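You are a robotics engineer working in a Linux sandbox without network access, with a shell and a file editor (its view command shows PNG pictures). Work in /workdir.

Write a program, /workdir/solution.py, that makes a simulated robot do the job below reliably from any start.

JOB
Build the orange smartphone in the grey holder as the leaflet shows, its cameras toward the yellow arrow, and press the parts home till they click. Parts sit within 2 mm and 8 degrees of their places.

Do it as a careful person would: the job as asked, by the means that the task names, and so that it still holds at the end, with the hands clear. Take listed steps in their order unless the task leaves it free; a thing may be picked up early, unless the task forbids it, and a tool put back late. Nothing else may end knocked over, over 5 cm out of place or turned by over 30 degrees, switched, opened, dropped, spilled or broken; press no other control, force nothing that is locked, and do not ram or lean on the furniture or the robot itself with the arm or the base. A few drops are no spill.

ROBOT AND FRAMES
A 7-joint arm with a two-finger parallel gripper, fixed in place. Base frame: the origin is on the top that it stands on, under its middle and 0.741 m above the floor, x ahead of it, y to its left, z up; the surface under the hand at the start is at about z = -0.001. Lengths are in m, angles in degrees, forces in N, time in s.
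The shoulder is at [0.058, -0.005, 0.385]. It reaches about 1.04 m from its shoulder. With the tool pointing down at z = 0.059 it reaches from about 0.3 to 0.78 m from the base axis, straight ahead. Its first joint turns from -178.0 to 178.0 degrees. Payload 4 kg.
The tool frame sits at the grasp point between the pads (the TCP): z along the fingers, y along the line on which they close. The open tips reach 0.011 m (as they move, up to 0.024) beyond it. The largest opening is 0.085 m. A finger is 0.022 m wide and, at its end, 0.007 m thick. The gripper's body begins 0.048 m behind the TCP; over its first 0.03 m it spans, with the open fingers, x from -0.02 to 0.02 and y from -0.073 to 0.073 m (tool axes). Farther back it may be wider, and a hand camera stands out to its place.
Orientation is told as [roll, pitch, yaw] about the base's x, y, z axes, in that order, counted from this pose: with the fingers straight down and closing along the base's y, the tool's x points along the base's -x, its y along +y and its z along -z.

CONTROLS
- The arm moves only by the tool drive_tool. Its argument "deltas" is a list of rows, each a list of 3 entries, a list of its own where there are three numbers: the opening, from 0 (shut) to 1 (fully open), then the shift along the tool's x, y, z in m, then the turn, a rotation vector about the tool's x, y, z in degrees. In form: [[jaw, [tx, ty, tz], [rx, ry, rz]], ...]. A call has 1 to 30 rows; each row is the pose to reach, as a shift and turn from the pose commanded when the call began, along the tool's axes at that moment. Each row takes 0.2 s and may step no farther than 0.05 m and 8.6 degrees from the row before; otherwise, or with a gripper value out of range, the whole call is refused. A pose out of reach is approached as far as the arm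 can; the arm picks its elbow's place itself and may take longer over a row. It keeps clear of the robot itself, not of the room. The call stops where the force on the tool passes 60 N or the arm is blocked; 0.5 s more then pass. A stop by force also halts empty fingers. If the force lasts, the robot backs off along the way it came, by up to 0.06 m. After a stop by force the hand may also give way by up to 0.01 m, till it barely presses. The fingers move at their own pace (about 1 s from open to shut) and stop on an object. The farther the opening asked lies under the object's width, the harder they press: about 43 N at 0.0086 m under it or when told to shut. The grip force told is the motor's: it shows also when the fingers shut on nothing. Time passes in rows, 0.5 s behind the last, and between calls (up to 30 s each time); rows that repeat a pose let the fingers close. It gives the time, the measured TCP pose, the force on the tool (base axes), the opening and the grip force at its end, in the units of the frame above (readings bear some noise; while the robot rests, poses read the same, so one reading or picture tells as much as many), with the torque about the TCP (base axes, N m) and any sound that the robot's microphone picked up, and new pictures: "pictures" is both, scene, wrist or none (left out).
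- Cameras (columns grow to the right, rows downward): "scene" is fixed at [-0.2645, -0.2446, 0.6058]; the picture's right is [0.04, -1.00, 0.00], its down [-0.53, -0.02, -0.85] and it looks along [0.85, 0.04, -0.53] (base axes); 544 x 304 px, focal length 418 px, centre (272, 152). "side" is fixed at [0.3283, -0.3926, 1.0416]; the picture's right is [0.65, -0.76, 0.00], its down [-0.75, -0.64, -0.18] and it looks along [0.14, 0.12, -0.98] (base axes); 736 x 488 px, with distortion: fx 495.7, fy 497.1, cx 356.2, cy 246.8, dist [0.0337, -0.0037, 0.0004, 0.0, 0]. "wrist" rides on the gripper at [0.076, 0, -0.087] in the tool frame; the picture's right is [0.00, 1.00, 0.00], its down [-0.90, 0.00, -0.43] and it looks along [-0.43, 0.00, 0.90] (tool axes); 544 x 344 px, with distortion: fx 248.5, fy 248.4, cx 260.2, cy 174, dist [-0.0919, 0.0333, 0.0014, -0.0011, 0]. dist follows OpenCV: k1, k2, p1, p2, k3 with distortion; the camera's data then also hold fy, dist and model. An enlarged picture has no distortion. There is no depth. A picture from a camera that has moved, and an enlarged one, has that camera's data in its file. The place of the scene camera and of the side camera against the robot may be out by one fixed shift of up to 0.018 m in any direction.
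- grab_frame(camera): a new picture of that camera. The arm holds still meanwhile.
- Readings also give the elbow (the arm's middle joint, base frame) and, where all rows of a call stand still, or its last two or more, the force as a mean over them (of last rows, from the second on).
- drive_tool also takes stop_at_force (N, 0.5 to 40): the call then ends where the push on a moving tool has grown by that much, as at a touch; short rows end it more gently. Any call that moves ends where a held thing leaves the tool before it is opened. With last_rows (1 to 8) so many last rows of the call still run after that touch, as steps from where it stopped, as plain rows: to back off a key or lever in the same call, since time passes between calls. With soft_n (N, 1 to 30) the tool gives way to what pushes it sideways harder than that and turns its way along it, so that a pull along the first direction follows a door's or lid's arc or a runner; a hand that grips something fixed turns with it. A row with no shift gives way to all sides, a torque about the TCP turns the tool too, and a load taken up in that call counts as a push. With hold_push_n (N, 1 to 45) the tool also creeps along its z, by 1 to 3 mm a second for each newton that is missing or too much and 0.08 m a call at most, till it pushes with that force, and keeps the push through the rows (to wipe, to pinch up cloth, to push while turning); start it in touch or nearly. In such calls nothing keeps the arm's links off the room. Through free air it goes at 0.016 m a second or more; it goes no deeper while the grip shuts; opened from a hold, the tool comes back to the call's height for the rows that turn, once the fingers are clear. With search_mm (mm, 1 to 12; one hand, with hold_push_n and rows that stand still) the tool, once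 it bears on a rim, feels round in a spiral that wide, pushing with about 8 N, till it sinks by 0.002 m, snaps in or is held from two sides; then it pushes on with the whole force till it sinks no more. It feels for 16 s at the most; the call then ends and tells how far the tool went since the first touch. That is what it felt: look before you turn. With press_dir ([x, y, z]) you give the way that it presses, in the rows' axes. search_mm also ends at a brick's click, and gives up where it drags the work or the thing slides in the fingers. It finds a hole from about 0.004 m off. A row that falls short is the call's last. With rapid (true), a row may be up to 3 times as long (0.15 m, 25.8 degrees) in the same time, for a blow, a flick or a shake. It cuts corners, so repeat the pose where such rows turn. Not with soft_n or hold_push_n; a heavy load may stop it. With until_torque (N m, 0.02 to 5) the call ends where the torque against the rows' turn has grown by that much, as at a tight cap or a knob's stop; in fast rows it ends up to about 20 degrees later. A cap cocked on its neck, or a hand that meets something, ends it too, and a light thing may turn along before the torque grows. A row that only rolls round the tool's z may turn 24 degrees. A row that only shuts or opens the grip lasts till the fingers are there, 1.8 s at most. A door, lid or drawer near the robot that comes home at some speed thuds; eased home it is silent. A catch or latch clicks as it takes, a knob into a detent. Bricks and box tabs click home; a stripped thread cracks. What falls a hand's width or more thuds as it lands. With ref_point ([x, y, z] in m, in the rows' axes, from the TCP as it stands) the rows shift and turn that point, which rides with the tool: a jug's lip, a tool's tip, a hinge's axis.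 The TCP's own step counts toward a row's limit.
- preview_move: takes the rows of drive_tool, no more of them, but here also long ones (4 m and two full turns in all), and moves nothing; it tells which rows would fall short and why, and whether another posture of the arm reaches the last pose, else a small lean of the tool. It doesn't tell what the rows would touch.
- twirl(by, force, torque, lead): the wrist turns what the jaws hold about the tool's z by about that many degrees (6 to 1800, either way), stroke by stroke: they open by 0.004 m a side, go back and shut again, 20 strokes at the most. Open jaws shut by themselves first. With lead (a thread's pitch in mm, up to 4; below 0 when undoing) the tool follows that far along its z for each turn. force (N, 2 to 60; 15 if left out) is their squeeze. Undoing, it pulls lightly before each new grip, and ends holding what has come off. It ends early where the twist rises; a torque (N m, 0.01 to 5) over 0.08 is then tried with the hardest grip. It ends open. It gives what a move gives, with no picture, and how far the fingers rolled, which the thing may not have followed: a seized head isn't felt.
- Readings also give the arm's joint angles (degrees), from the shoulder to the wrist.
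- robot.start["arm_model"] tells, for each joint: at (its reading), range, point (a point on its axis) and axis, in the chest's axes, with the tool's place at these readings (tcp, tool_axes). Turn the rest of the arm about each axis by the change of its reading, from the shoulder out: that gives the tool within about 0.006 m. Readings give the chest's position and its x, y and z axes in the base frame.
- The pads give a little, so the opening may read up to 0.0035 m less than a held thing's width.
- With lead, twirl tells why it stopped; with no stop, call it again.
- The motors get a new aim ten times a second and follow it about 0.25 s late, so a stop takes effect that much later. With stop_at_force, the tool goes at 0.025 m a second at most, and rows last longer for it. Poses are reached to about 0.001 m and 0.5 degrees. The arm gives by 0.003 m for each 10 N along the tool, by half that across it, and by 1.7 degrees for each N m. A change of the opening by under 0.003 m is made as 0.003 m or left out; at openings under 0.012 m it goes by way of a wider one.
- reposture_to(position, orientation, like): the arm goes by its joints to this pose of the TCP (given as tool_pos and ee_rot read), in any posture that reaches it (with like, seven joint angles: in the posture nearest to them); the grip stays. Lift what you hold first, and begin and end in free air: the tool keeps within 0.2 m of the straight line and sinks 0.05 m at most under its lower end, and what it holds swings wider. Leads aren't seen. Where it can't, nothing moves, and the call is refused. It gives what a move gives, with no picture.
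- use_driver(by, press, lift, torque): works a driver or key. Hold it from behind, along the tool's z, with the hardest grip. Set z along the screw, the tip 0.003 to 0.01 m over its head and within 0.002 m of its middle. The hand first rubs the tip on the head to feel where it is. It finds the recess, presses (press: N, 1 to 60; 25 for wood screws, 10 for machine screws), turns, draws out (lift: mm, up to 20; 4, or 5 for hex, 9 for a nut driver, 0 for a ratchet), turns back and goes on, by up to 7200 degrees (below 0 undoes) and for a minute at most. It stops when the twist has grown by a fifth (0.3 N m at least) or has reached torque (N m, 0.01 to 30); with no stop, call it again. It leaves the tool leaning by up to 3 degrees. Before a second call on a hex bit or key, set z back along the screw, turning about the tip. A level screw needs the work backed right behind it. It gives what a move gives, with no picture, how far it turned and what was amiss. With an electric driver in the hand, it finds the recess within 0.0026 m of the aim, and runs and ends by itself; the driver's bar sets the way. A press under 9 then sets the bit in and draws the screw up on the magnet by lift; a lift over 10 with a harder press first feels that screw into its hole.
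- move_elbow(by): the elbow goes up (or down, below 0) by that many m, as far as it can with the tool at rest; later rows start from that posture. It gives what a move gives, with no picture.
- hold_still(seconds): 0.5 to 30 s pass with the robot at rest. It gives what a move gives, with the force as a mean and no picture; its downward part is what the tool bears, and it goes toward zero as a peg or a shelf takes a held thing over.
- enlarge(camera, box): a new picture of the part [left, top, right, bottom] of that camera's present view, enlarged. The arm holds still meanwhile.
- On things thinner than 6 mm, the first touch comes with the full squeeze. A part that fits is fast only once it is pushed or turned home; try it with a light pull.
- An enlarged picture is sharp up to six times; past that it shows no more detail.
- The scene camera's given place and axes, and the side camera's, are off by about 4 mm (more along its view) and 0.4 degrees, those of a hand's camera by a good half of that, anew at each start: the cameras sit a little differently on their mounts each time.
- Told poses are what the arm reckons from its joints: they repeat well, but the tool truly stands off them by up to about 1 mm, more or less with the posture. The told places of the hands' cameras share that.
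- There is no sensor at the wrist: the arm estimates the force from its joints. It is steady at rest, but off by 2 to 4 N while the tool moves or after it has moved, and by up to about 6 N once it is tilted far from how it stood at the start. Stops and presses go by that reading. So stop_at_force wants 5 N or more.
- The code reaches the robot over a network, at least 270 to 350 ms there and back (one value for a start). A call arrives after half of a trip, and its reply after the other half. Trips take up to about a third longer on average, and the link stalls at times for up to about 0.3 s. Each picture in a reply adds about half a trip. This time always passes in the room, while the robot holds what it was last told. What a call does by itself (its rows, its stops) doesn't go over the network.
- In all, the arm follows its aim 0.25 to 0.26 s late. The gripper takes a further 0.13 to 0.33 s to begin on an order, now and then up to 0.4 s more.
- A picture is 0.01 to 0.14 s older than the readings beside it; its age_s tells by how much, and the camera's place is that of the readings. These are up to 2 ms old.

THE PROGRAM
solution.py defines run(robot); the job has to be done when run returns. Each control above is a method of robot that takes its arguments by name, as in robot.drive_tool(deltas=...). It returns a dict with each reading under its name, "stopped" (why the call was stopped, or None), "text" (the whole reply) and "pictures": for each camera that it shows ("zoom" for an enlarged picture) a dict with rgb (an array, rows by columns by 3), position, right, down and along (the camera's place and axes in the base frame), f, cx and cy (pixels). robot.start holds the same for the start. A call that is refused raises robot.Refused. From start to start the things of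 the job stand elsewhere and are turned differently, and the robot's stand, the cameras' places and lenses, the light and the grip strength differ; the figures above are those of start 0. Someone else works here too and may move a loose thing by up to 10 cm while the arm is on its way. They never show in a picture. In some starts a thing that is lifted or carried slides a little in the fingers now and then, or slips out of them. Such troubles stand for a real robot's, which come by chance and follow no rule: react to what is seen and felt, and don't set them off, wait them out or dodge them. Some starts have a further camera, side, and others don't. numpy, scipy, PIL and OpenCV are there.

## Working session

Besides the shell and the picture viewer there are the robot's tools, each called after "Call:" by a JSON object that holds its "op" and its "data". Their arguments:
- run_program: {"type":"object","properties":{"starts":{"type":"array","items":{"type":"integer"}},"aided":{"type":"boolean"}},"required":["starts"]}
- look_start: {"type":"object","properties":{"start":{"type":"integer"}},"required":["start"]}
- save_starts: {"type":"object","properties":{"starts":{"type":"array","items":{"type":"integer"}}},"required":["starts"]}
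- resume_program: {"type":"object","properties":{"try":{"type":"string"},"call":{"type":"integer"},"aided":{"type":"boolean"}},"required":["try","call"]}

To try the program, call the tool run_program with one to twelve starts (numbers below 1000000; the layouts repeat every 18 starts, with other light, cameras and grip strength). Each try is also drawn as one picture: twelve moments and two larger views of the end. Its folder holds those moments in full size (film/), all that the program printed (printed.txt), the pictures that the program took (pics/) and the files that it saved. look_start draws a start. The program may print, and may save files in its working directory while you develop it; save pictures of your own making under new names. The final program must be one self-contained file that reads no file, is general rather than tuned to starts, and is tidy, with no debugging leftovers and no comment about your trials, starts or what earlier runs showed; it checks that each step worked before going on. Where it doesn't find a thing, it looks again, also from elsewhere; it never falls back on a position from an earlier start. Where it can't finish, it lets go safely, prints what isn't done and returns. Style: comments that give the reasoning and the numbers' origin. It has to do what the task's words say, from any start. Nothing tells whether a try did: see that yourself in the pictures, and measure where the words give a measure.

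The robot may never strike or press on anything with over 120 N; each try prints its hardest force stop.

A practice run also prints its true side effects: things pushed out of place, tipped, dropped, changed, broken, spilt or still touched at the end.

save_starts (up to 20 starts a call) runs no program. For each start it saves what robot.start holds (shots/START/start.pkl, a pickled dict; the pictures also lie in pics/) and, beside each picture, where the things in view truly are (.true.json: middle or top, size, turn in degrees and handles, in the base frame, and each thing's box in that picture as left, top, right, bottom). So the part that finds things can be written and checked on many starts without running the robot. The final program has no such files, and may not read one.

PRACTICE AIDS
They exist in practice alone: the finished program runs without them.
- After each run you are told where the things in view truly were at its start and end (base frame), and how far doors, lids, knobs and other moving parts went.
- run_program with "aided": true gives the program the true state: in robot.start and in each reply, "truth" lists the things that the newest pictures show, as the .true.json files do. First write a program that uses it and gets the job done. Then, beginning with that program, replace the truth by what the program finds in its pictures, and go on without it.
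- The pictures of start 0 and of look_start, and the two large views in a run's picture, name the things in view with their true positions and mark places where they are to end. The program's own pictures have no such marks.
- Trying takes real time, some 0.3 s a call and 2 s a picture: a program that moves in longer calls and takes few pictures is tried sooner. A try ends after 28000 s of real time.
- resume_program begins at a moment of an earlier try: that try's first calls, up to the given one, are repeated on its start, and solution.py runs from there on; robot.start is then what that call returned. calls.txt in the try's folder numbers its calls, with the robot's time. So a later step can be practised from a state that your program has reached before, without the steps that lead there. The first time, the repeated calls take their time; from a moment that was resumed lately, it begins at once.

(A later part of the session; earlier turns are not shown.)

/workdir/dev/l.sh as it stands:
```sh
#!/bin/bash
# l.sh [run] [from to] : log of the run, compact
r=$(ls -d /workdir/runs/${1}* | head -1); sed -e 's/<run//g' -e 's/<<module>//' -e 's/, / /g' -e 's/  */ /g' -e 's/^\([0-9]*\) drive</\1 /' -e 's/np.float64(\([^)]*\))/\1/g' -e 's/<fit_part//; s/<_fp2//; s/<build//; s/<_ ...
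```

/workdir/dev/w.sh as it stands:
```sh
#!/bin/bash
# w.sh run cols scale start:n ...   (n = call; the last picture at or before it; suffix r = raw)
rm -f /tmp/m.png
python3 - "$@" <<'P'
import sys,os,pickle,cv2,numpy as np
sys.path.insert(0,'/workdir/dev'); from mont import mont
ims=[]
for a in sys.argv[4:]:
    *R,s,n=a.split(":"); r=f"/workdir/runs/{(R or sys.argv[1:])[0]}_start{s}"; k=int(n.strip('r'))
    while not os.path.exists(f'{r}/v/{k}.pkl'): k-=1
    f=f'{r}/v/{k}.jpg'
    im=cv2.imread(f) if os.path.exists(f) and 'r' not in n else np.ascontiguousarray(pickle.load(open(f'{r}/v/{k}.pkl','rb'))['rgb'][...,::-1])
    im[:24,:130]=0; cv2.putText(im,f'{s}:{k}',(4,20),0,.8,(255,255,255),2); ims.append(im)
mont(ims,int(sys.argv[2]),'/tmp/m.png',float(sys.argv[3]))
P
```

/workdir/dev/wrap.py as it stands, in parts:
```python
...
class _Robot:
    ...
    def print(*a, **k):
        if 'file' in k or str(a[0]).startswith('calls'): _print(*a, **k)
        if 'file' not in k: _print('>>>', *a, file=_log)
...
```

View /tmp/m.png

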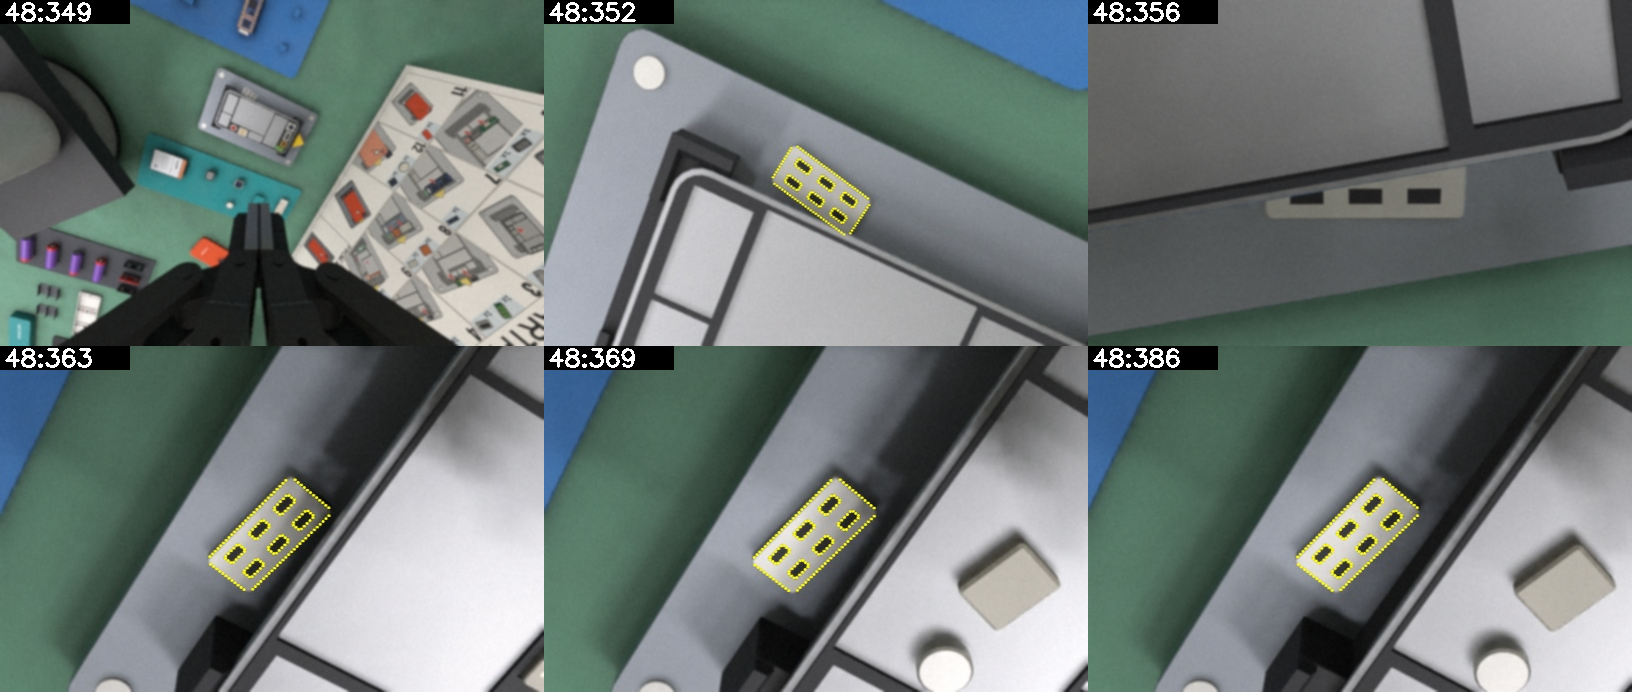

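```bash
cd /workdir && cat src/2_kit.py
```

```text
# ------------------------------------------------------------------- the kit
# Sizes, patterns and colours are measured on enlarged pictures of the kit. A model's
# origin is the middle of its underside; +y is the end that goes toward the arrow.

STEEL, WHITE, BLACK, SLATE = (150, 150, 148), (185, 185, 180), (45, 45, 48), (100, 103, 112)
GOLD, COPPER, RED, ORANGE = (175, 138, 48), (170, 98, 52), (165, 45, 42), (195, 72, 42)
GREEN, BLUE, LENS, INK = (45, 108, 62), (40, 62, 120), (45, 55, 105), (15, 17, 27)


@dataclass
class Face:
    """A level rounded rectangle of one colour.

    Where a wall has the colour of the face above it, the edge that shows is the wall's
    foot. `near` and `far` give that height for the sides toward and away from the camera.
    """
    colour: tuple
    w: float
    h: float
    z: float
    r: float = 0.0
    x: float = 0.0
    y: float = 0.0
    near: float = None
    far: float = None
    exact: bool = True  # whether the outline is true to the thing

    def depth(self, points):
        """How far points lie inside the outline (negative outside)."""
        d = abs(points[..., :2] - (self.x, self.y)) - (self.w / 2 - self.r, self.h / 2 - self.r)
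        return self.r - norm(np.maximum(d, 0), axis=-1) - np.minimum(d.max(-1), 0)

    def outline(self, step):
        """Rows of x, y, outward normal, near height and far height along the outline."""
        a, b, rows = self.w / 2 - self.r, self.h / 2 - self.r, []

        def spread(half):
            n = int(np.ceil(2 * half / step)) if half > 0.35 else 0
            return ((np.arange(n) + 0.5) * 2 / max(n, 1) - 1) * half

        for s in (1, -1):
            rows += [(u, s * self.h / 2, 0, s) for u in spread(a)]
            rows += [(s * self.w / 2, u, s, 0) for u in spread(b)]
        if self.r > 1.2 or not rows:
            n = 4 * int(np.ceil(2 * self.r / step))
            for t in (np.arange(n) + 0.5) * 2 * np.pi / n:
                c, s = np.cos(t), np.sin(t)
                rows.append((np.sign(c) * a + self.r * c, np.sign(s) * b + self.r * s, c, s))
        heights = [self.z if z is None else z for z in (self.near, self.far)]
        return np.array([(x + self.x, y + self.y, nx, ny, *heights) for x, y, nx, ny in rows])


def disc(colour, d, z, **more):
    return Face(colour, d, d, z, d / 2, **more)


def grid(colour, w, h, z, xs, ys, **more):
    return [Face(colour, w, h, z, x=x, y=y, **more) for x in xs for y in ys]


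class Model:
    """How a thing looks from above: faces painted one over the other."""

    def __init__(self, name, height, folds, faces, rim=True, behind=None, legs=0.0):
        self.name, self.faces, self.height, self.behind = name, faces, height, behind
        self.legs = legs  # a bracket is a thin plate on two legs of this height, at its ends along x
        self.folds = folds  # it looks the same after 1/folds of a turn; 0 if it is round
        self.size = np.array([2 * max(abs(f.x) + f.w / 2 for f in faces),
                              2 * max(abs(f.y) + f.h / 2 for f in faces)])
        self.colours = np.array([f.colour for f in faces] + [behind or BLACK], float)
        outlines = [f.outline(np.sqrt(self.size.prod()) / 40 + 0.4) for f in faces if f.exact]
        edges = np.vstack(outlines)
        inner, outer = (self.face_at(edges[:, :2] + s * edges[:, 2:4]) for s in (-0.1, 0.1))
        step = self.colours[outer] - self.colours[inner]
        keep = np.where(outer < 0, rim, step.any(1))
        # The colour step across an edge is known, except at the rim, where anything may lie behind.
        # Metal brightens and darkens with the light, so of a small step only the change of hue counts.
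        step -= step.mean(1, keepdims=True) * (abs(step.mean(1, keepdims=True)) < 40)
        known = ((outer >= 0) | bool(behind)) & (norm(step, axis=1) > 10)
        step *= (known / np.maximum(norm(step, axis=1), 1))[:, None]
        self.edges, self.steps = edges[keep], step[keep]
        self.widths = np.repeat([min(f.w, f.h) for f in faces if f.exact], [len(o) for o in outlines])[keep]
        # Points away from all edges, with the face that each lies on, for comparing colours.
        points = (np.random.default_rng(0).random((300, 2)) - 0.5) * self.size
        index, clear = self.face_at(points), np.min([abs(f.depth(points)) for f in faces], 0)
        keep = (index >= 0) & (clear > 0.2 + self.size.min() / 100)
        self.patches = np.c_[points, self.height_at(points)][keep], index[keep]

    @functools.lru_cache(maxsize=None)
    def blurred(self, blur):
        """The colours at the patches when details are smeared over `blur` mm."""
        points, own = self.patches
        index = self.face_at(points[:, None, :2] + blur * np.random.default_rng(0).normal(size=(24, 2)))
        return self.colours[np.where(index < 0, own[:, None], index)].mean(1)

    def overturned(self):
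        """The plain shapes that a fallen part may show: on its back and, if it is stout, on a side."""
        body, (w, h), t = self.faces[0], self.size, self.height
        folds = 2 if self.folds == 1 else self.folds
        back = Face(body.colour, w, h, t - self.legs - 0.3, body.r, near=body.near if t > 5 else None)
        return [Model(self.name, t, folds, [back], behind=self.behind, legs=self.legs)] + [
            Model(self.name, high, 2, [Face(body.colour, long - 0.6, t, high - 0.4)])
            for long, high in {(w, h), (h, w)} if high < 4.5 * t]

    def face_at(self, points):
        index = np.full(points.shape[:-1], -1)
        for k, face in enumerate(self.faces):
            index[face.depth(points) > 0] = k
        return index

    def height_at(self, points):
        return np.array([face.z for face in self.faces] + [-np.inf])[self.face_at(points)]

    def corners(self, margin=0.0):
        x, y = self.size / 2 + margin
        return np.array(list(itertools.product((-x, x), (-y, y), (0, self.height))))

    def box(self, T, margin=0.0):
        corners = self.corners(margin)
        return T, corners[0], corners[-1]


FLOOR, RIM = 2.4, 3.8  # heights of the frame's pocket floors and of the walls between them

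JACK = Model("headphone jack", 4.2, 2, [
    Face(GREEN, 7, 14, 4.0, 0.8), *grid(GOLD, 1.5, 2.2, 4.2, (-2, 2), (-4, 0, 4))])
EARPIECE = Model("earpiece", 3.4, 2, [Face(STEEL, 15, 9, 3.1, 0.8), Face(BLACK, 12, 6, 3.4, 1.5)])
FRONT_CAMERA = Model("front camera", 4.0, 4, [
    Face(GOLD, 9, 9, 3.7, 0.8), disc(BLACK, 6.4, 4), disc(LENS, 1.4, 4)])
REAR_CAMERA = Model("rear camera", 5.0, 4, [
    Face(STEEL, 12, 12, 4.6, 0.8), disc(BLACK, 9.4, 5), disc(LENS, 2, 5)])
MOTOR = Model("vibration motor", 3.4, 0, [disc(STEEL, 9.9, 3.1), disc(RED, 8, 3.4)])
CARD_READER = Model("memory card reader", 3.2, 2, [
    Face(STEEL, 11, 14, 2.9, 0.8), *grid(GOLD, 0.8, 8, 3.2, np.arange(-3.5, 4, 1.4), (0,))])
SIM_READER = Model("sim reader", 3.2, 2, [
    Face(STEEL, 11, 24, 2.9, 0.8), *grid(BLACK, 2, 4, 3.2, (-2.4, 2.4), (-7, 0, 7))])
SPEAKER = Model("loudspeaker", 4.2, 2, [
    Face(BLACK, 19, 15, 3.9, 1.5, near=0.5), Face(SLATE, 14, 10, 4.2, 2)])
PORT_BOARD = Model("charging port board", 4.2, 1, [
    Face(GREEN, 28, 15, 1.5, 1, near=0.8), Face(STEEL, 8.8, 7, 4.2, 0.8, 2.6, -4, exact=False),
    Face(BLACK, 8, 3.4, 2.6, 0, -8, 3.7, near=1.6),
    *[Face(STEEL, 0.8, 1.5, 1.6, x=x, y=y) for x, y in ((-2.67, 5.5), (4.9, 5.25), (-9.87, -1.15))],
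    *[Face(STEEL, 1.5, 0.8, 1.6, x=x, y=y) for x, y in ((5.33, 3.52), (-9.24, 0.52), (-6.97, -5.69), (-5.67, 0))]])
MAIN_BOARD = Model("main board", 2.6, 1, [
    Face(BLUE, 50, 22, 2.6, 1), Face(WHITE, 3.8, 13.2, 2.6, x=21.6),
    Face(GOLD, 14.55, 16.55, 1.6, 0.8, 11, near=2.6), Face(BLUE, 12.5, 14.5, 1.6, 0.5, 11),
    Face(GOLD, 24.55, 16.55, 1.6, 0.8, -10.5, near=2.6), Face(BLUE, 22.5, 14.5, 1.6, 0.5, -10.5),
    Face(BLACK, 8, 9, 1.6, x=11), Face(BLACK, 11, 11, 1.6, x=-13), Face(BLACK, 5, 7, 1.6, x=-3.5, y=2)])
SMALL_SHIELD = Model("small shield", 2.8, 2, [
    Face(COPPER, 14, 16, 2.5, 0.6), *grid(BLACK, 1, 1, 2.8, (-3.5, 3.5), (-4, 0, 4), r=0.5)])
LARGE_SHIELD = Model("large shield", 2.8, 2, [
    Face(STEEL, 24, 16, 2.5, 0.6), *grid(BLACK, 1, 1, 2.8, (-6, 6), (-4, 0, 4), r=0.5)])
BATTERY = Model("battery", 4.6, 1, [
    Face(BLACK, 40, 57, 4.2, 1.5, near=0.5), Face(WHITE, 38, 49, 4.6, 0.5, y=-3),
    Face(COPPER, 38, 5.6, 4.6, y=24.9)], rim=False)  # its black rim does not show on the frame
WIDE_BRACKET = Model("wide bracket", 4.8, 2, [
    Face(BLACK, 53.2, 21, 4.6, near=3.8), Face(SLATE, 40, 14, 4.8)], legs=3.6)
NARROW_BRACKET = Model("narrow bracket", 4.2, 2, [
    Face(STEEL, 52.6, 14, 4.2), *grid(GOLD, 40, 1.4, 4.2, (0,), (-3, 3))], legs=3.0)
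COVER = Model("orange cover", 7.8, 1, [
    Face(ORANGE, 59, 126, 7.8, 8, near=0), disc(GOLD, 8, 6.8, y=26),
    disc(BLACK, 10, 7.1, x=-18, y=51)], behind=SLATE)  # all else is less orange
COVER_PATCH = Model("patch of the cover", 7.8, 0, [disc(ORANGE, 7, 7.8)])
SENSOR = Model("fingerprint sensor", 2.8, 0, [disc(STEEL, 11.8, 2.5), disc(WHITE, 10, 2.8, exact=False)])
# In some light the sensor's steel is as bright as its white face. Only the edge between them tells its top from its back.
SENSOR_FACE = Model("sensor's face", 2.8, 0, [disc(STEEL, 11.8, 2.5), disc(WHITE, 10, 2.8)], rim=False)
GLASS = Model("camera glass", 2.8, 4, [
    Face(STEEL, 15, 15, 2.5, 1.5), Face(INK, 13, 13, 2.8, 1), disc(LENS, 7, 2.8)])

# The middles of the frame's pockets, which are 0.3 mm wider all round than their parts.
POCKETS = {JACK: (22, 50), EARPIECE: (-2, 53), FRONT_CAMERA: (12, 53), REAR_CAMERA: (-18, 51),
           MOTOR: (21, -32), CARD_READER: (21, -16), SIM_READER: (21, 6), SPEAKER: (15, -50),
           PORT_BOARD: (-10.5, -50), MAIN_BOARD: (0, 31.5), BATTERY: (-6.5, -10.5)}
FRAME = Model("frame", RIM, 1, [
    Face(STEEL, 59, 126, FLOOR, 8), Face(BLACK, 56.4, 123.4, RIM, 6.7, near=FLOOR),
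    *[Face(STEEL, *(part.size + 0.6), FLOOR, 0 if part.folds else 5.3, x, y, near=RIM)
      for part, (x, y) in POCKETS.items()]], rim=False)  # its shiny rim shows several edges

# The holder's bed carries the frame. The arrow is drawn as a disc inside its triangle.
PLATE, BED = 10.2, 24.0
SCREW_HEADS = grid(WHITE, 7.6, 7.6, PLATE + 1, (-42.5, 42.5), (-79, 79), r=3.8)
HOLDER = Model("holder", BED, 1, [
    Face(SLATE, 101, 174, PLATE, 6, near=0), Face(BLACK, 45, 134, BED, near=PLATE),
    *grid(BLACK, 67, 16, BED + 3, (0,), (-59, 59), near=PLATE), *SCREW_HEADS,
    disc(GOLD, 13, BED, y=75, exact=False)])
ARROW = Model("arrow", BED, 0, [disc(GOLD, 10, BED)])
HOLDER_BOXES = [((-50.5, -87, 0), (50.5, 87, PLATE + 1)), ((-22.5, -67, 0), (22.5, 87, BED))] + [
    ((x - 5.5, y - 8, 0), (x + 5.5, y + 8, BED + 3.9)) for x in (-28, 28) for y in (-59, 59)]

# The sides of the two shut fingers as the wrist camera sees them, with the slit between the pads.
FINGERS = Model("fingers", 0, 2, [Face(SLATE, 11.2, 33.8, 0), Face(BLACK, 1.6, 33.8, 0)])


@dataclass(eq=False)
class Step:
    """A part, what it goes onto, and its seat there."""
    part: Model
    base: Model
    seat: np.ndarray
    proud: float = 0.0  # how far a catch holds it above its seat until it is pressed; 0 if it drops in
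    walls: float = 1.6  # how high above the seat something is in its way

    @property
    def release(self):
        """A catch takes hold of its part some 2 mm up. Were the part still in the fingers, the frame would shake."""
        return 3.6 * bool(self.proud)

    @property
    def hover(self):
        """The height above the seat at which the part is lined up."""
        return max(self.walls + 0.35, self.release)


def pocket(part, proud=0.0, **more):
    return Step(part, FRAME, level(*POCKETS[part], FLOOR), proud, **more)


# The leaflet's steps 2 to 12, one to a line. Within a line, the order leaves room for the fingers.
STEPS = [
    Step(FRAME, HOLDER, level(z=BED), walls=6),
    pocket(JACK), pocket(EARPIECE),
    pocket(FRONT_CAMERA, 1.4), pocket(REAR_CAMERA, 1.4),
    pocket(MOTOR), pocket(CARD_READER), pocket(SIM_READER),
    pocket(PORT_BOARD, 1.4), pocket(SPEAKER),
    pocket(MAIN_BOARD, 1.4, walls=5.2),  # the fingers reach below it, and have to stay above the jack
    Step(LARGE_SHIELD, MAIN_BOARD, level(-10.5, 0, 1.8), 1.2), Step(SMALL_SHIELD, MAIN_BOARD, level(11, 0, 1.8), 1.2),
    pocket(BATTERY, 1.4, walls=4.2),
    *[Step(bracket, FRAME, level(0, y, RIM), 1.4, walls=4.6) for bracket, y in ((WIDE_BRACKET, 31.5), (NARROW_BRACKET, -50))],
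    Step(COVER, FRAME, level(z=FLOOR), 1.4, walls=7),
    Step(SENSOR, COVER, level(0, 26, 6.8), 1.2), Step(GLASS, COVER, level(-18, 51, 6.8), 1.2)]
```

```bash
cd /workdir && python3 dev/s.py 061_start38 | cut -c1-260 | tail -n +7 | head -40; dev/l.sh 061_start38 333 372 | cut -c1-170 | head -70
```

```text
241 vibration: (y180) [.4 .2 -0] z-1.8
277 memory ca: (y90) ~0.7 [-.1 .7 1] z-0.7 z0.5 NUDGE [-.2 -.3 0] z-2.0
325 sim reade: (y90) slide1.2 ~0.9 !sim reader does not sit in fingers
347 sim reade: S@477 thud@2/follow back@479 z-1.2 DRAG S@647 (y90 d2) back@650 (y90 s6 L65 aside'tip-57') back@652
667 sim reade: (y90) !arm stopped in row 10: held thing left tool; comma
680 sim reade: S@685 (y180 s-6 L25 aside'tip25')
701 sim reade: (y-90) ~0.8 [-.2 .2 0] z-1.7 !headphone jack has left its seat !earpiece has left its seat
742 headphone: !                                                        ^^^^^^^^^^ !calls 781 real 2705 cpu 954
333 look<pick<attempt {box: [170 149 358 268]}
 # spot sim reader 333 [(0.98 [396.89 151.65 1.86 3.68 0.7])] 0.0s
 # RES hold 333 [ 0.05 0.14 -0.14] [0.67 0.29 0.38] o 10.8
334 pick<attempt 9 t 644.3 [396.6 151.5 62.8] [-0.1 0.0 93.3] F [1.9 -0.7 -1.5] o 10.8 37.3 
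335 follow<travel<travel<place 13 t 647.7 [628.7 194.7 62.5] [-0.2 0.7 79.3] F [2.0 -0.7 0.7] o 10.8 38.2 [31 63 24 72 -28 51 -102] 
336 follow<move<travel<travel 4 t 649.5 [628.6 192.9 50.4] [-0.2 0.7 78.9] F [1.9 -1.0 1.2] o 10.8 37.3 [31 64 24 72 -28 50 -102] 
337 look<place<attempt {box: [171 145 354 261]}
 # spot sim reader 337 [(0.95 [628.57 191.87 27.17 -10.68 0.79])] 0.0s
 # fit <genexpr> sim reader [337] [628.57 191.87 27.17 -10.68 0.79] d [-0. -0. -0.] [-0.01 0.03 0. ] share 0.98
 # fit <genexpr> sim reader [337] [628.59 192.01 26.97 -10.68 0.66] d [-0. 0.01 -0. ] [0.13 0.02 0. ] share 0.98
 # fit <genexpr> sim reader [337] [628.62 192.15 26.77 -10.68 0.52] d [-0. 0.02 -0. ] [ 0.27 0.03 -0. ] share 0.98
 # fit <genexpr> sim reader [337] [628.64 192.29 26.57 -10.69 0.39] d [-0. 0.03 0. ] [ 0.4 0.03 -0. ] share 0.98
 # fit <genexpr> sim reader [337] [628.67 192.43 26.37 -10.69 0.27] d [-0. 0.04 0. ] [ 0.54 0.03 -0.01] share 0.98
 # fit <genexpr> sim reader [337] [628.69 192.57 26.17 -10.69 0.16] d [-0. 0.05 0. ] [ 0.67 0.03 -0.01] share 0.98
 # fit <genexpr> sim reader [337] [628.72 192.71 25.97 -10.7 0.12] d [-0. 0.06 0. ] [ 0.81 0.03 -0.01] share 0.98
 # fit <genexpr> sim reader [337] [628.74 192.86 25.77 -10.7 0.2] d [-0. 0.07 0. ] [ 0.93 0.03 -0.02] share 0.98
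 # fit <genexpr> sim reader [337] [628.77 193.0 25.57 -10.71 0.32] d [-0. 0.08 0. ] [ 1.07 0.03 -0.03] share 0.98
 # fit <genexpr> sim reader [337] [628.79 193.14 25.37 -10.72 0.44] d [-0. 0.09 0. ] [ 1.19 0.03 -0.03] share 0.98
 # fit <genexpr> sim reader [337] [628.82 193.28 25.17 -10.72 0.56] d [-0. 0.1 0. ] [ 1.32 0.02 -0.04] share 0.98
 # fit <genexpr> sim reader [337] [628.84 193.42 24.97 -10.73 0.69] d [-0. 0.11 0. ] [ 1.45 0.02 -0.05] share 0.98
 # fit <genexpr> sim reader [337] [628.87 193.56 24.77 -10.74 0.82] d [-0. 0.12 0. ] [ 1.58 0.02 -0.06] share 0.98
 # fit <genexpr> sim reader [337] [628.89 193.7 24.57 -10.75 0.94] d [-0. 0.14 0. ] [ 1.71 0.01 -0.07] share 0.98
 # fit <genexpr> sim reader [337] [628.92 193.85 24.37 -10.76 1.07] d [-0. 0.15 0. ] [ 1.83 0.01 -0.08] share 0.98
 # fit <genexpr> sim reader [337] [628.94 193.99 24.17 -10.77 1.15] d [-0. 0.16 0. ] [ 1.92 0.03 -0.09] share 0.98
 # fit <genexpr> sim reader [337] [628.97 194.13 23.97 -10.77 1.23] d [-0. 0.17 0. ] [ 2. 0.02 -0.09] share 0.98
 # fit <genexpr> sim reader [337] [629.0 194.27 23.77 -10.78 1.31] d [-0. 0.18 0. ] [ 2.07 0. -0.1 ] share 0.98
 # RES hold 337 [ 0.07 0.14 -1.33] [0.73 0.08 0.4 ] o 10.8
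 # RES slide 337 [ 0. -0. 1.2]
 # fit locate frame [337] [606.71 190.66 15.16 -10.55 0.0] d [-0.29 -0.81 0.0 -0.0 0.0]
 # RES shift 0.9
338 jog<place 9 t 653.1 [628.9 193.3 44.2] [-0.2 0.7 78.9] F [2.4 -2.2 2.3] o 10.8 37.4 
339 jog<settle<place 9 t 655.9 [628.0 192.7 44.6] [-0.2 0.7 78.9] F [2.2 -0.4 1.1] o 10.8 37.6 
340 jog<settle<place 9 t 658.5 [628.8 193.1 43.8] [-0.2 0.7 78.9] F [0.3 -0.4 -0.4] o 10.8 37.4 
341 jog<settle<place 9 t 661.1 [629.0 193.1 44.0] [-0.2 0.7 78.9] F [2.4 0.5 0.1] o 10.8 37.9 
342 jog<settle<place 9 t 664.3 [627.9 192.1 43.4] [0.0 0.7 78.9] F [0.6 -0.9 0.7] o 3.3 43.7 
343 jog<settle<place 9 t 667.0 [628.2 193.7 43.8] [0.0 0.7 78.9] F [0.7 -0.2 0.2] o 3.3 43.7 
344 jog<settle<place 9 t 669.7 [628.2 192.4 43.8] [0.0 0.7 78.9] F [1.0 -1.4 1.2] o 3.3 44.1 
345 jog<settle<place 9 t 672.3 [628.4 192.5 44.0] [0.0 0.7 78.9] F [-1.3 -1.1 1.9] o 3.3 44.1 
346 look<place<attempt {box: [169 148 357 268]}
 # spot sim reader 346 [(0.28 [632.15 188.83 20.79 -9.61 0.66]) (0.28 [625.53 190.31 20.79 -7.21 0.77])] 0.0s
 # fit <genexpr> sim reader [346] [632.15 188.83 20.79 -9.56 0.62] d [-0. 0.01 0. ] [ 0.04 -0. 0.05] share 0.37
 # fit <genexpr> sim reader [346] [632.17 188.94 20.59 -9.61 0.63] d [-0.01 -0.02 -0. ] [ 0.03 -0. -0. ] share 0.37
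 # fit <genexpr> sim reader [346] [632.2 189.04 20.39 -9.63 0.64] d [-0.01 -0.04 -0. ] [ 0.02 -0. -0.03] share 0.37
 # fit <genexpr> sim reader [346] [632.22 189.15 20.19 -9.67 0.64] d [-0.02 -0.06 -0. ] [ 0.01 -0. -0.06] share 0.37
 # fit <genexpr> sim reader [346] [632.23 189.26 19.99 -9.68 0.65] d [-0.03 -0.08 -0. ] [ 0.01 -0. -0.08] share 0.37
 # fit <genexpr> sim reader [346] [632.25 189.36 19.79 -9.71 0.65] d [-0.03 -0.1 -0. ] [ 0.01 -0.01 -0.11] share 0.37
 # fit <genexpr> sim reader [346] [632.27 189.47 19.59 -9.72 0.65] d [-0.04 -0.12 -0. ] [ 0.01 -0.01 -0.12] share 0.37
 # fit <genexpr> sim reader [346] [632.29 189.58 19.39 -9.73 0.66] d [-0.05 -0.14 -0. ] [-0. -0.01 -0.12] share 0.37
 # fit <genexpr> sim reader [346] [632.29 189.7 19.19 -9.6 0.66] d [-0.08 -0.16 -0. ] [-0. -0. 0.01] share 0.32
 # fit <genexpr> sim reader [346] [632.26 189.83 18.99 -9.25 0.66] d [-0.14 -0.16 -0. ] [0. 0.01 0.35] share 0.31
 # fit <genexpr> sim reader [346] [632.26 189.94 18.79 -9.12 0.65] d [-0.16 -0.18 0. ] [0. 0.02 0.49] share 0.31
 # fit <genexpr> sim reader [346] [632.28 190.05 18.59 -9.15 0.65] d [-0.17 -0.19 0. ] [0.01 0.02 0.46] share 0.32
 # fit <genexpr> sim reader [346] [632.31 190.16 18.39 -9.23 0.65] d [-0.17 -0.22 0. ] [0. 0.02 0.38] share 0.32
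 # fit <genexpr> sim reader [346] [632.33 190.26 18.19 -9.27 0.65] d [-0.17 -0.24 0. ] [0. 0.02 0.34] share 0.32
 # fit <genexpr> sim reader [346] [632.35 190.37 17.99 -9.34 0.65] d [-0.18 -0.26 -0. ] [0. 0.01 0.26] share 0.32
 # fit <genexpr> sim reader [346] [632.37 190.48 17.79 -9.35 0.65] d [-0.18 -0.28 -0. ] [0. 0.01 0.25] share 0.32
 # fit <genexpr> sim reader [346] [632.39 190.58 17.6 -9.34 0.67] d [-0.19 -0.3 -0. ] [-0.01 0.01 0.26] share 0.32
 # fit <genexpr> sim reader [346] [632.4 190.69 17.4 -9.32 0.68] d [-0.21 -0.32 -0. ] [-0.02 0.01 0.29] share 0.32
 # fit <genexpr> sim reader [346] [625.53 190.29 20.79 -6.9 0.79] d [ 0. -0.02 0. ] [-0.01 -0.04 0.32] share 0.51
 # fit <genexpr> sim reader [346] [625.55 190.43 20.59 -7.09 0.84] d [-0. -0.01 0. ] [-0.07 -0.02 0.12] share 0.52
 # fit <genexpr> sim reader [346] [625.58 190.55 20.39 -6.87 0.82] d [ 0.01 -0.02 -0. ] [-0.05 -0.02 0.34] share 0.50
 # fit <genexpr> sim reader [346] [625.6 190.7 20.19 -7.2 0.78] d [0.02 0. 0. ] [-0.01 -0.01 0.01] share 0.50
 # fit <genexpr> sim reader [346] [625.61 190.81 19.99 -7.04 0.8] d [ 0.01 -0.01 0. ] [-0.03 -0.01 0.17] share 0.50
 # fit <genexpr> sim reader [346] [625.63 190.95 19.79 -7.03 0.69] d [ 0.01 -0. 0. ] [ 0.08 -0.01 0.18] share 0.46
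 # fit <genexpr> sim reader [346] [625.66 191.06 19.59 -6.93 0.78] d [ 0.02 -0.02 0. ] [-0. 0. 0.28] share 0.45
 # fit <genexpr> sim reader [346] [625.67 191.19 19.39 -7.0 0.8] d [ 0.02 -0.02 0. ] [-0.02 0. 0.21] share 0.44
 # fit <genexpr> sim reader [346] [625.69 191.31 19.19 -7.0 0.83] d [ 0.02 -0.03 0. ] [-0.06 0.01 0.21] share 0.41
 # fit <genexpr> sim reader [346] [625.71 191.43 18.99 -7.01 0.84] d [ 0.02 -0.04 0. ] [-0.07 0.01 0.2 ] share 0.38
 # fit <genexpr> sim reader [346] [625.75 191.59 18.79 -7.33 0.74] d [ 0.04 -0.01 0. ] [ 0.03 0.01 -0.12] share 0.41
 # fit <genexpr> sim reader [346] [625.77 191.69 18.59 -7.31 0.87] d [ 0.05 -0.03 -0. ] [-0.1 0.01 -0.1 ] share 0.44
```

```bash
cd /workdir && cat > dev/slips.py <<'E'
#!/usr/bin/env python3
# slips and slides in runs
import sys,glob,re
for R in sys.argv[1:]:
  for r in sorted(glob.glob(f'/workdir/runs/{R}_*')):
    part=None; ev=[]; held=None; picks=0; w=None
    for l in open(r+'/log.txt'):
        l=re.sub(r'np.float64\(([^)]*)\)',r'\1',l.strip())
        if m:=re.match(r'# RES ====== (.*) call (\d+)',l): part=m[1][:8]
        if m:=re.match(r'# RES slide (\d+) \[(.*)\]',l):
            v=float(m[2].split()[2])
            if v>.5 and held and abs(v-held[2])>.5: held[2]=v; ev.append(f'{part}@{m[1]} slide{v}')
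        if m:=re.match(r'(\d+) drive<(\S+).* t (\S+) .* o (\S+) (\S+)',l):
            n,who,t,o,f=int(m[1]),m[2],float(m[3]),float(m[4]),float(m[5])
            if who.startswith('grip<pick') and f>15 and o>4: held=[t,o,0]; picks+=1
            elif who.startswith('grip'): held=None
            elif held and (o<held[1]-2 or 'left the tool' in l):
                ev.append(f"{part}@{n} SLIP {who.split('<')[0]} +{t-held[0]:.0f}s{' told' if 'left the' in l else ''}"); held=None
    print(r.split('/')[-1],picks,'; '.join(ev))
E
python3 dev/slips.py 034 039 040 045 060 061
```

```text
034_start0 21 
034_start10 20 
034_start12 24 battery@740 SLIP jog +37s told
034_start14 49 battery@672 SLIP jog +63s
034_start16 25 
034_start5 22 
039_start0 22 wide bra@600 SLIP follow +8s told; wide bra@614 SLIP pick +2s told
039_start1 20 
039_start11 21 
039_start12 22 
039_start14 22 
039_start16 21 
039_start2 7 frame@133 SLIP jog +28s told
039_start3 18 
039_start4 17 
039_start5 22 
039_start6 19 
039_start9 22 small sh@549 SLIP jog +13s told
040_start0 22 
040_start12 22 
040_start13 23 
040_start15 20 
040_start17 18 battery@583 SLIP follow +6s told
040_start19 18 fingerpr@247 SLIP follow +8s told
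040_start2 21 
040_start3 26 
040_start4 21 
040_start6 20 
040_start7 16 charging@442 SLIP follow +13s told
040_start8 24 memory c@332 SLIP follow +4s told
045_start21 19 
045_start23 20 
045_start25 20 
045_start27 22 
045_start28 18 battery@645 SLIP follow +5s told
045_start29 21 
045_start30 21 
045_start31 21 narrow b@657 SLIP touch +10s told
045_start32 21 
045_start34 1 
045_start35 20 
045_start37 23 
060_start13 21 small sh@562 SLIP follow +6s told; orange c@758 slide2.0; fingerpr@798 slide1.0
060_start34 27 
060_start36 21 
060_start37 21 battery@562 SLIP pick +2s told
060_start38 11 
060_start39 19 
060_start40 21 orange c@752 slide1.4
060_start41 20 
060_start42 21 
060_start43 20 
060_start44 20 
060_start8 23 frame@196 SLIP pick +3s told; orange c@820 slide2.6; camera g@899 slide1.6
061_start34 21 
061_start38 12 sim read@337 slide1.2; sim read@342 SLIP jog +23s; sim read@679 SLIP follow +6s told
061_start45 21 large sh@514 slide1.2; orange c@732 slide1.8
061_start47 21 
061_start48 11 sim read@343 SLIP follow +6s told; sim read@411 SLIP jog +14s told
061_start49 19 rear cam@234 slide1.4
061_start50 22 memory c@297 slide1.0
061_start51 22 front ca@225 SLIP follow +6s told; camera g@772 slide1.0
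061_start52 23 front ca@196 SLIP follow +6s told; battery@600 slide1.0
061_start53 20 orange c@714 slide1.0
061_start54 21 orange c@738 SLIP follow +13s told; orange c@758 slide1.8
061_start55 20 
```

```bash
cd /workdir && dev/l.sh 061_start38 347 500 | grep -v genexpr | grep -v '^[0-9]* look' | grep -v 'readings [0-9]* \[\]' | cut -c1-170 | head -90
```

```text
347 follow<move<recover<attempt 4 t 675.0 [627.9 193.3 63.1] [0.0 0.7 78.9] F [1.8 -0.3 0.3] o 3.3 43.9 
 # RES ====== sim reader call 347 real 693
348 follow<travel<oversee<tiles 15 t 678.8 [627.8 192.1 310.2] [-0.2 0.2 108.7] F [1.1 -0.8 -0.7] o 3.3 43.8 [29 45 23 59 -16 78 -80] 
 # readings 351 [(0.8 1 [628.32 191.24 27.83 -9.92 5.45]) (0.8 1 [628.34 191.17 28.14 -9.9 5.6])]
362 follow<travel<oversee<tiles 8 t 734.0 [710.8 161.5 310.2] [0.1 -0.1 104.2] F [3.2 0.3 -0.2] o 3.3 44.4 [19 58 22 30 -19 93 -84] 
368 follow<travel<oversee<tiles 11 t 756.0 [629.4 318.7 309.2] [0.1 0.0 119.0] F [1.9 -0.9 -0.2] o 3.3 43.7 [35 54 20 40 -16 88 -84] 
380 follow<travel<oversee<tiles 14 t 802.6 [582.8 62.6 310.0] [-0.4 -0.1 96.8] F [1.9 0.2 -0.1] o 3.3 43.7 [22 35 26 79 -16 70 -78] 
389 follow<travel<oversee<tiles 13 t 836.2 [675.9 261.0 309.1] [0.5 -0.1 113.0] F [-0.1 -1.9 0.2] o 3.3 43.8 [28 58 20 30 -17 93 -84] 
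395 follow<travel<oversee<tiles 12 t 857.2 [501.9 341.7 309.6] [-0.2 0.2 127.8] F [1.0 -1.6 -0.2] o 3.3 43.9 [48 38 20 71 -12 73 -81] 
404 follow<travel<oversee<tiles 16 t 888.1 [719.5 118.6 309.0] [-0.1 -0.1 100.4] F [-0.7 0.3 0.2] o 3.3 43.7 [16 58 24 32 -20 92 -83] 
407 follow<travel<oversee<tiles 14 t 894.4 [558.2 -64.5 311.4] [0.0 -0.2 82.5] F [1.0 0.4 0.4] o 3.3 44.1 [11 32 30 84 -17 68 -76] 
412 follow<travel<oversee<tiles 16 t 904.7 [697.0 208.5 308.1] [0.2 0.2 107.9] F [0.6 0.5 -1.1] o 3.3 44.1 [23 58 21 30 -18 93 -85] 
415 follow<travel<oversee<tiles 12 t 910.7 [730.6 13.7 309.8] [0.1 0.2 91.3] F [-0.9 -0.8 -0.7] o 3.3 43.8 [6 58 23 30 -19 93 -84] 
419 follow<travel<oversee<tiles 22 t 923.8 [374.4 365.5 310.9] [-0.2 0.1 139.2] F [2.0 -1.9 -1.4] o 3.3 44.3 [57 28 12 88 -6 64 -84] 
426 follow<travel<oversee<tiles 14 t 947.5 [337.7 114.1 309.4] [0.0 -0.2 112.8] F [0.4 0.0 1.0] o 3.3 44.0 [43 6 23 120 -3 54 -85] 
435 follow<travel<oversee<tiles 20 t 981.7 [722.4 -99.4 310.5] [-0.3 0.2 81.4] F [-1.4 -0.2 -1.3] o 3.3 44.2 [-1 58 32 32 -26 93 -82] 
438 follow<travel<oversee<tiles 12 t 987.5 [724.7 85.6 309.8] [0.3 -0.2 97.3] F [0.4 -1.1 0.0] o 3.3 43.9 [14 59 28 30 -24 94 -83] 
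445 follow<travel<oversee<tiles 18 t 1014.9 [359.0 -22.4 309.8] [-0.2 -0.1 86.0] F [3.1 0.0 0.6] o 3.3 44.0 [31 6 40 121 -5 54 -83] 
449 follow<travel<oversee<tiles 19 t 1026.9 [709.3 167.6 309.3] [0.1 0.1 104.4] F [-1.1 -1.9 0.4] o 3.3 44.0 [21 58 28 31 -23 94 -83] 
 # readings 452 [(0.54 0 [1089.7 261.54 0.72 -30.46 59.5])]
454 follow<travel<oversee<tiles 11 t 1042.3 [730.0 -5.8 309.5] [0.2 -0.2 89.6] F [-0.3 -0.7 -0.1] o 3.3 43.7 [6 59 28 31 -24 94 -82] 
 # readings 457 [(0.48 0 [1064.59 -21.83 -5.22 -10.92 51.31])]
459 follow<travel<oversee<tiles 26 t 1061.3 [246.0 389.3 308.6] [-0.1 0.0 154.6] F [1.7 -0.9 0.8] o 3.3 43.9 [72 22 11 98 -5 60 -85] 
464 follow<travel<oversee<tiles 12 t 1077.3 [275.6 209.1 310.3] [0.1 0.2 133.9] F [0.7 0.4 -1.4] o 3.3 43.9 [61 6 19 120 -2 54 -87] 
469 follow<travel<oversee<tiles 24 t 1094.7 [722.4 -103.1 309.9] [0.1 0.1 81.1] F [0.1 0.6 0.5] o 3.3 43.8 [-1 59 35 31 -29 94 -81] 
 # RES search 477 [627.56 193.35 16.66 -9.9 0.0] cpu 361
 # RES plan sim reader 0 [627.56 193.35 16.66 -9.9 0.0] None
478 follow<travel<travel<approach 20 t 1135.7 [626.9 194.3 63.2] [0.1 0.0 -161.0] F [0.4 0.3 1.7] o 85.1 0.2 [23 61 9 72 -10 48 7] {heard: thud}
 # readings 479 [(0.79 1 [627.94 193.1 15.29 -10.09 1.14]) (0.53 0 [626.84 194.37 19.27 169.9 62.34])]
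 # fit examine sim reader [479] [628.61 193.41 16.66 -10.45 0.05] d [-0.05 0.02 -0. ] [ 0.03 -0.04 -0.36] share 1.00
 # RES examine 479 1 [628.61 193.41 16.66 -10.45 0.0]
 # RES plan sim reader 1 [628.61 193.41 16.66 -10.45 0.0] None
480 follow<travel<travel<feel 6 t 1148.7 [629.0 193.3 63.5] [0.1 0.0 -165.2] F [-0.4 0.3 0.7] o 0.0 39.6 [24 62 10 72 -11 48 4] 
481 follow<move<travel<travel 4 t 1150.3 [628.9 193.3 48.4] [0.1 0.0 -165.2] F [-0.1 0.5 -0.1] o 0.0 39.4 [23 63 9 71 -12 46 4] 
482 touch<feel<g<put_finger_on 15 {stop_at_force: 6.0} t 1153.4 [628.7 193.3 42.2] [0.1 0.0 -165.2] F [0.7 -1.8 1.2] o 0.0 38.9 row 11 
 # RES feel 482 z 18.66 off -1.20
483 drag_out<g<approach<pick 13 {stop_at_force: 12} t 1156.9 [660.8 160.9 40.6] [-0.1 0.1 -165.1] F [1.3 -1.0 0.3] o 0.0 39.4 
484 rise<drag_out<g<approach 6 t 1159.1 [661.2 161.1 60.1] [-0.1 0.1 -165.1] F [-0.6 -1.4 -2.0] o 0.0 39.3 
 # RES drag
485 follow<travel<oversee<tiles 23 t 1164.6 [660.2 161.2 310.4] [0.2 0.0 -74.9] F [0.1 -0.3 0.7] o 0.0 39.3 [12 48 -8 51 6 81 87] 
 # readings 499 [(0.79 1 [628.99 192.78 31.4 -10.5 7.92]) (0.79 1 [629.0 192.99 32.91 -10.52 8.79])]
```

```bash
cd /workdir && dev/w.sh 061 3 1 38:337r 38:346r 38:351r 38:349r 38:479r 38:650r
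```

```text
(no output)
```

View /tmp/m.png

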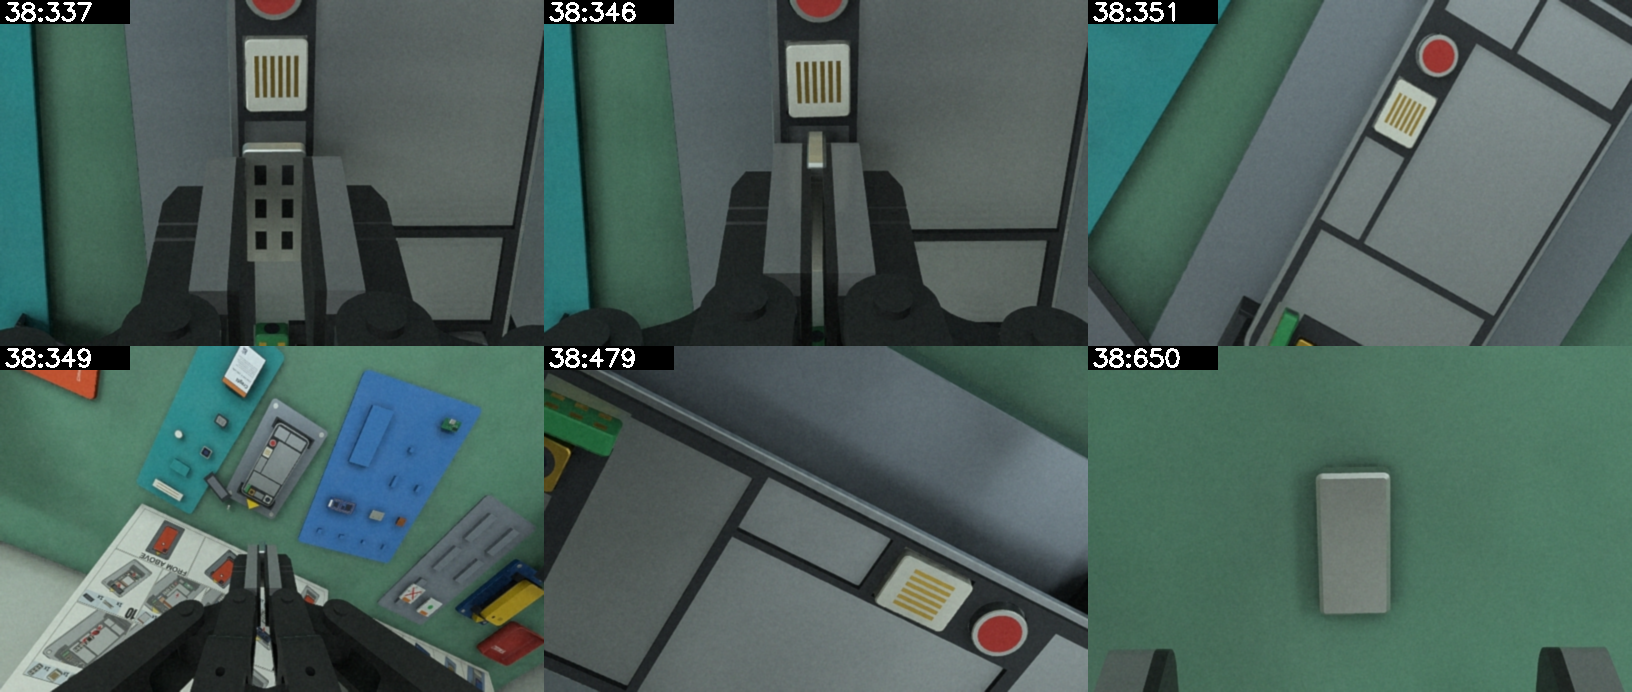

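```bash
cd /workdir && python3 dev/s.py 061_start47 | cut -c1-200 | tail -n +3; ls runs/061_start47 runs/061_start47/film; python3 dev/s.py 061_start50 | cut -c1-250 | tail -n 12
```

```text
122 headphone: (y90) [.3 -.2 0] z-1.6
166 earpiece: (y90) [.3 -.3 -0] z-1.5
196 front cam: (y180 s6) [.5 .3 0] z-0.2 snap@40
236 rear came: (y180) [-.1 -.1 -1] z-0.0 snap@17
271 vibration: (y180) [.4 .3 -0] z-1.6
310 memory ca: (y90) [-.1 -.1 0] z-1.5
342 sim reade: (y90) [.0 -.3 -0] z-1.6
383 charging : (y-90 d1) [.2 -.3 -0] z-0.1 snap@28
423 loudspeak: (y180) ~0.7 ~0.9 [.3 -.2 1] z-1.5
454 main boar: (y90) [-.3 .1 -1] z-0.0 snap@50
496 large shi: (y90) ~0.7 [.0 -.2 0] z0.1 snap@11
537 small shi: (y0 s-6) [.3 -.4 0] snap@3/touch z-1.1
572 battery: (y-90) [-.0 -.2 0] z-0.0 snap@15
608 wide brac: (y-90) tilt4@610 (y-90 s-6 aside'tip0') tilt4@614 (y-90 s-6 aside'tip0')
626 wide brac: (y-90) [.3 .3 1] z-0.3 snap@24
661 narrow br: (y-90) [.2 -.1 1] z-0.0 snap@25
703 orange co: (y90 s22 L45 aside'tip45')
723 orange co: (y90 d2) ~0.8 [.1 -.4 -0] z0.1 snap@17
770 fingerpri: (y90) [.2 -.2 -0] z-0.1 snap@15
798 camera gl: (y90) ~0.8 ~0.9 [.1 .0 -0] z0.2 snap@17 !The phone is built. !calls 836 real 1660 cpu 121
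runs/061_start47:
calls.txt
film
film.png
log.txt
pics
printed.txt
solution.py
state
v

runs/061_start47/film:
00_0s.png
01_46s.png
02_98s.png
03_169s.png
04_269s.png
05_419s.png
06_576s.png
07_746s.png
08_922s.png
09_1137s.png
10_1403s.png
11_1692s.png
567 wide brac: (y90 s6 L35 aside'tip35')
584 wide brac: (y90) [-.4 .0 0] z-0.2 snap@31
615 narrow br: (y-90 d3) [-.3 .6 0] z-0.1 snap@17
645 orange co: (y90) [.1 .2 -0] z-0.1 snap@23
680 fingerpri: (y0) !fingerprint sensor is not where it was
712 fingerpri: S@732 (y0 s-6 L8 d1) !arm stopped in row 1: held thing left tool; comman
745 fingerpri: (y0 s-6 L12 d1) !fingers missed fingerprint sensor
754 fingerpri: (y0 s-6 d1) !fingers missed fingerprint sensor
764 fingerpri: (y0 s-6 d1) z-0.6 DRAG S@775 (y0) back@777 (y0 aside'tip0') !arm stopped in row 1: force on tool passed its limit a
783 fingerpri: (y90) !fingers missed fingerprint sensor
793 fingerpri: (y90) [.3 -.2 0] z-0.3 snap@8
817 camera gl: (y0) [.2 -.2 0] z0.1 snap@12 !The phone is built. !calls 851 real 1634 cpu 150
```

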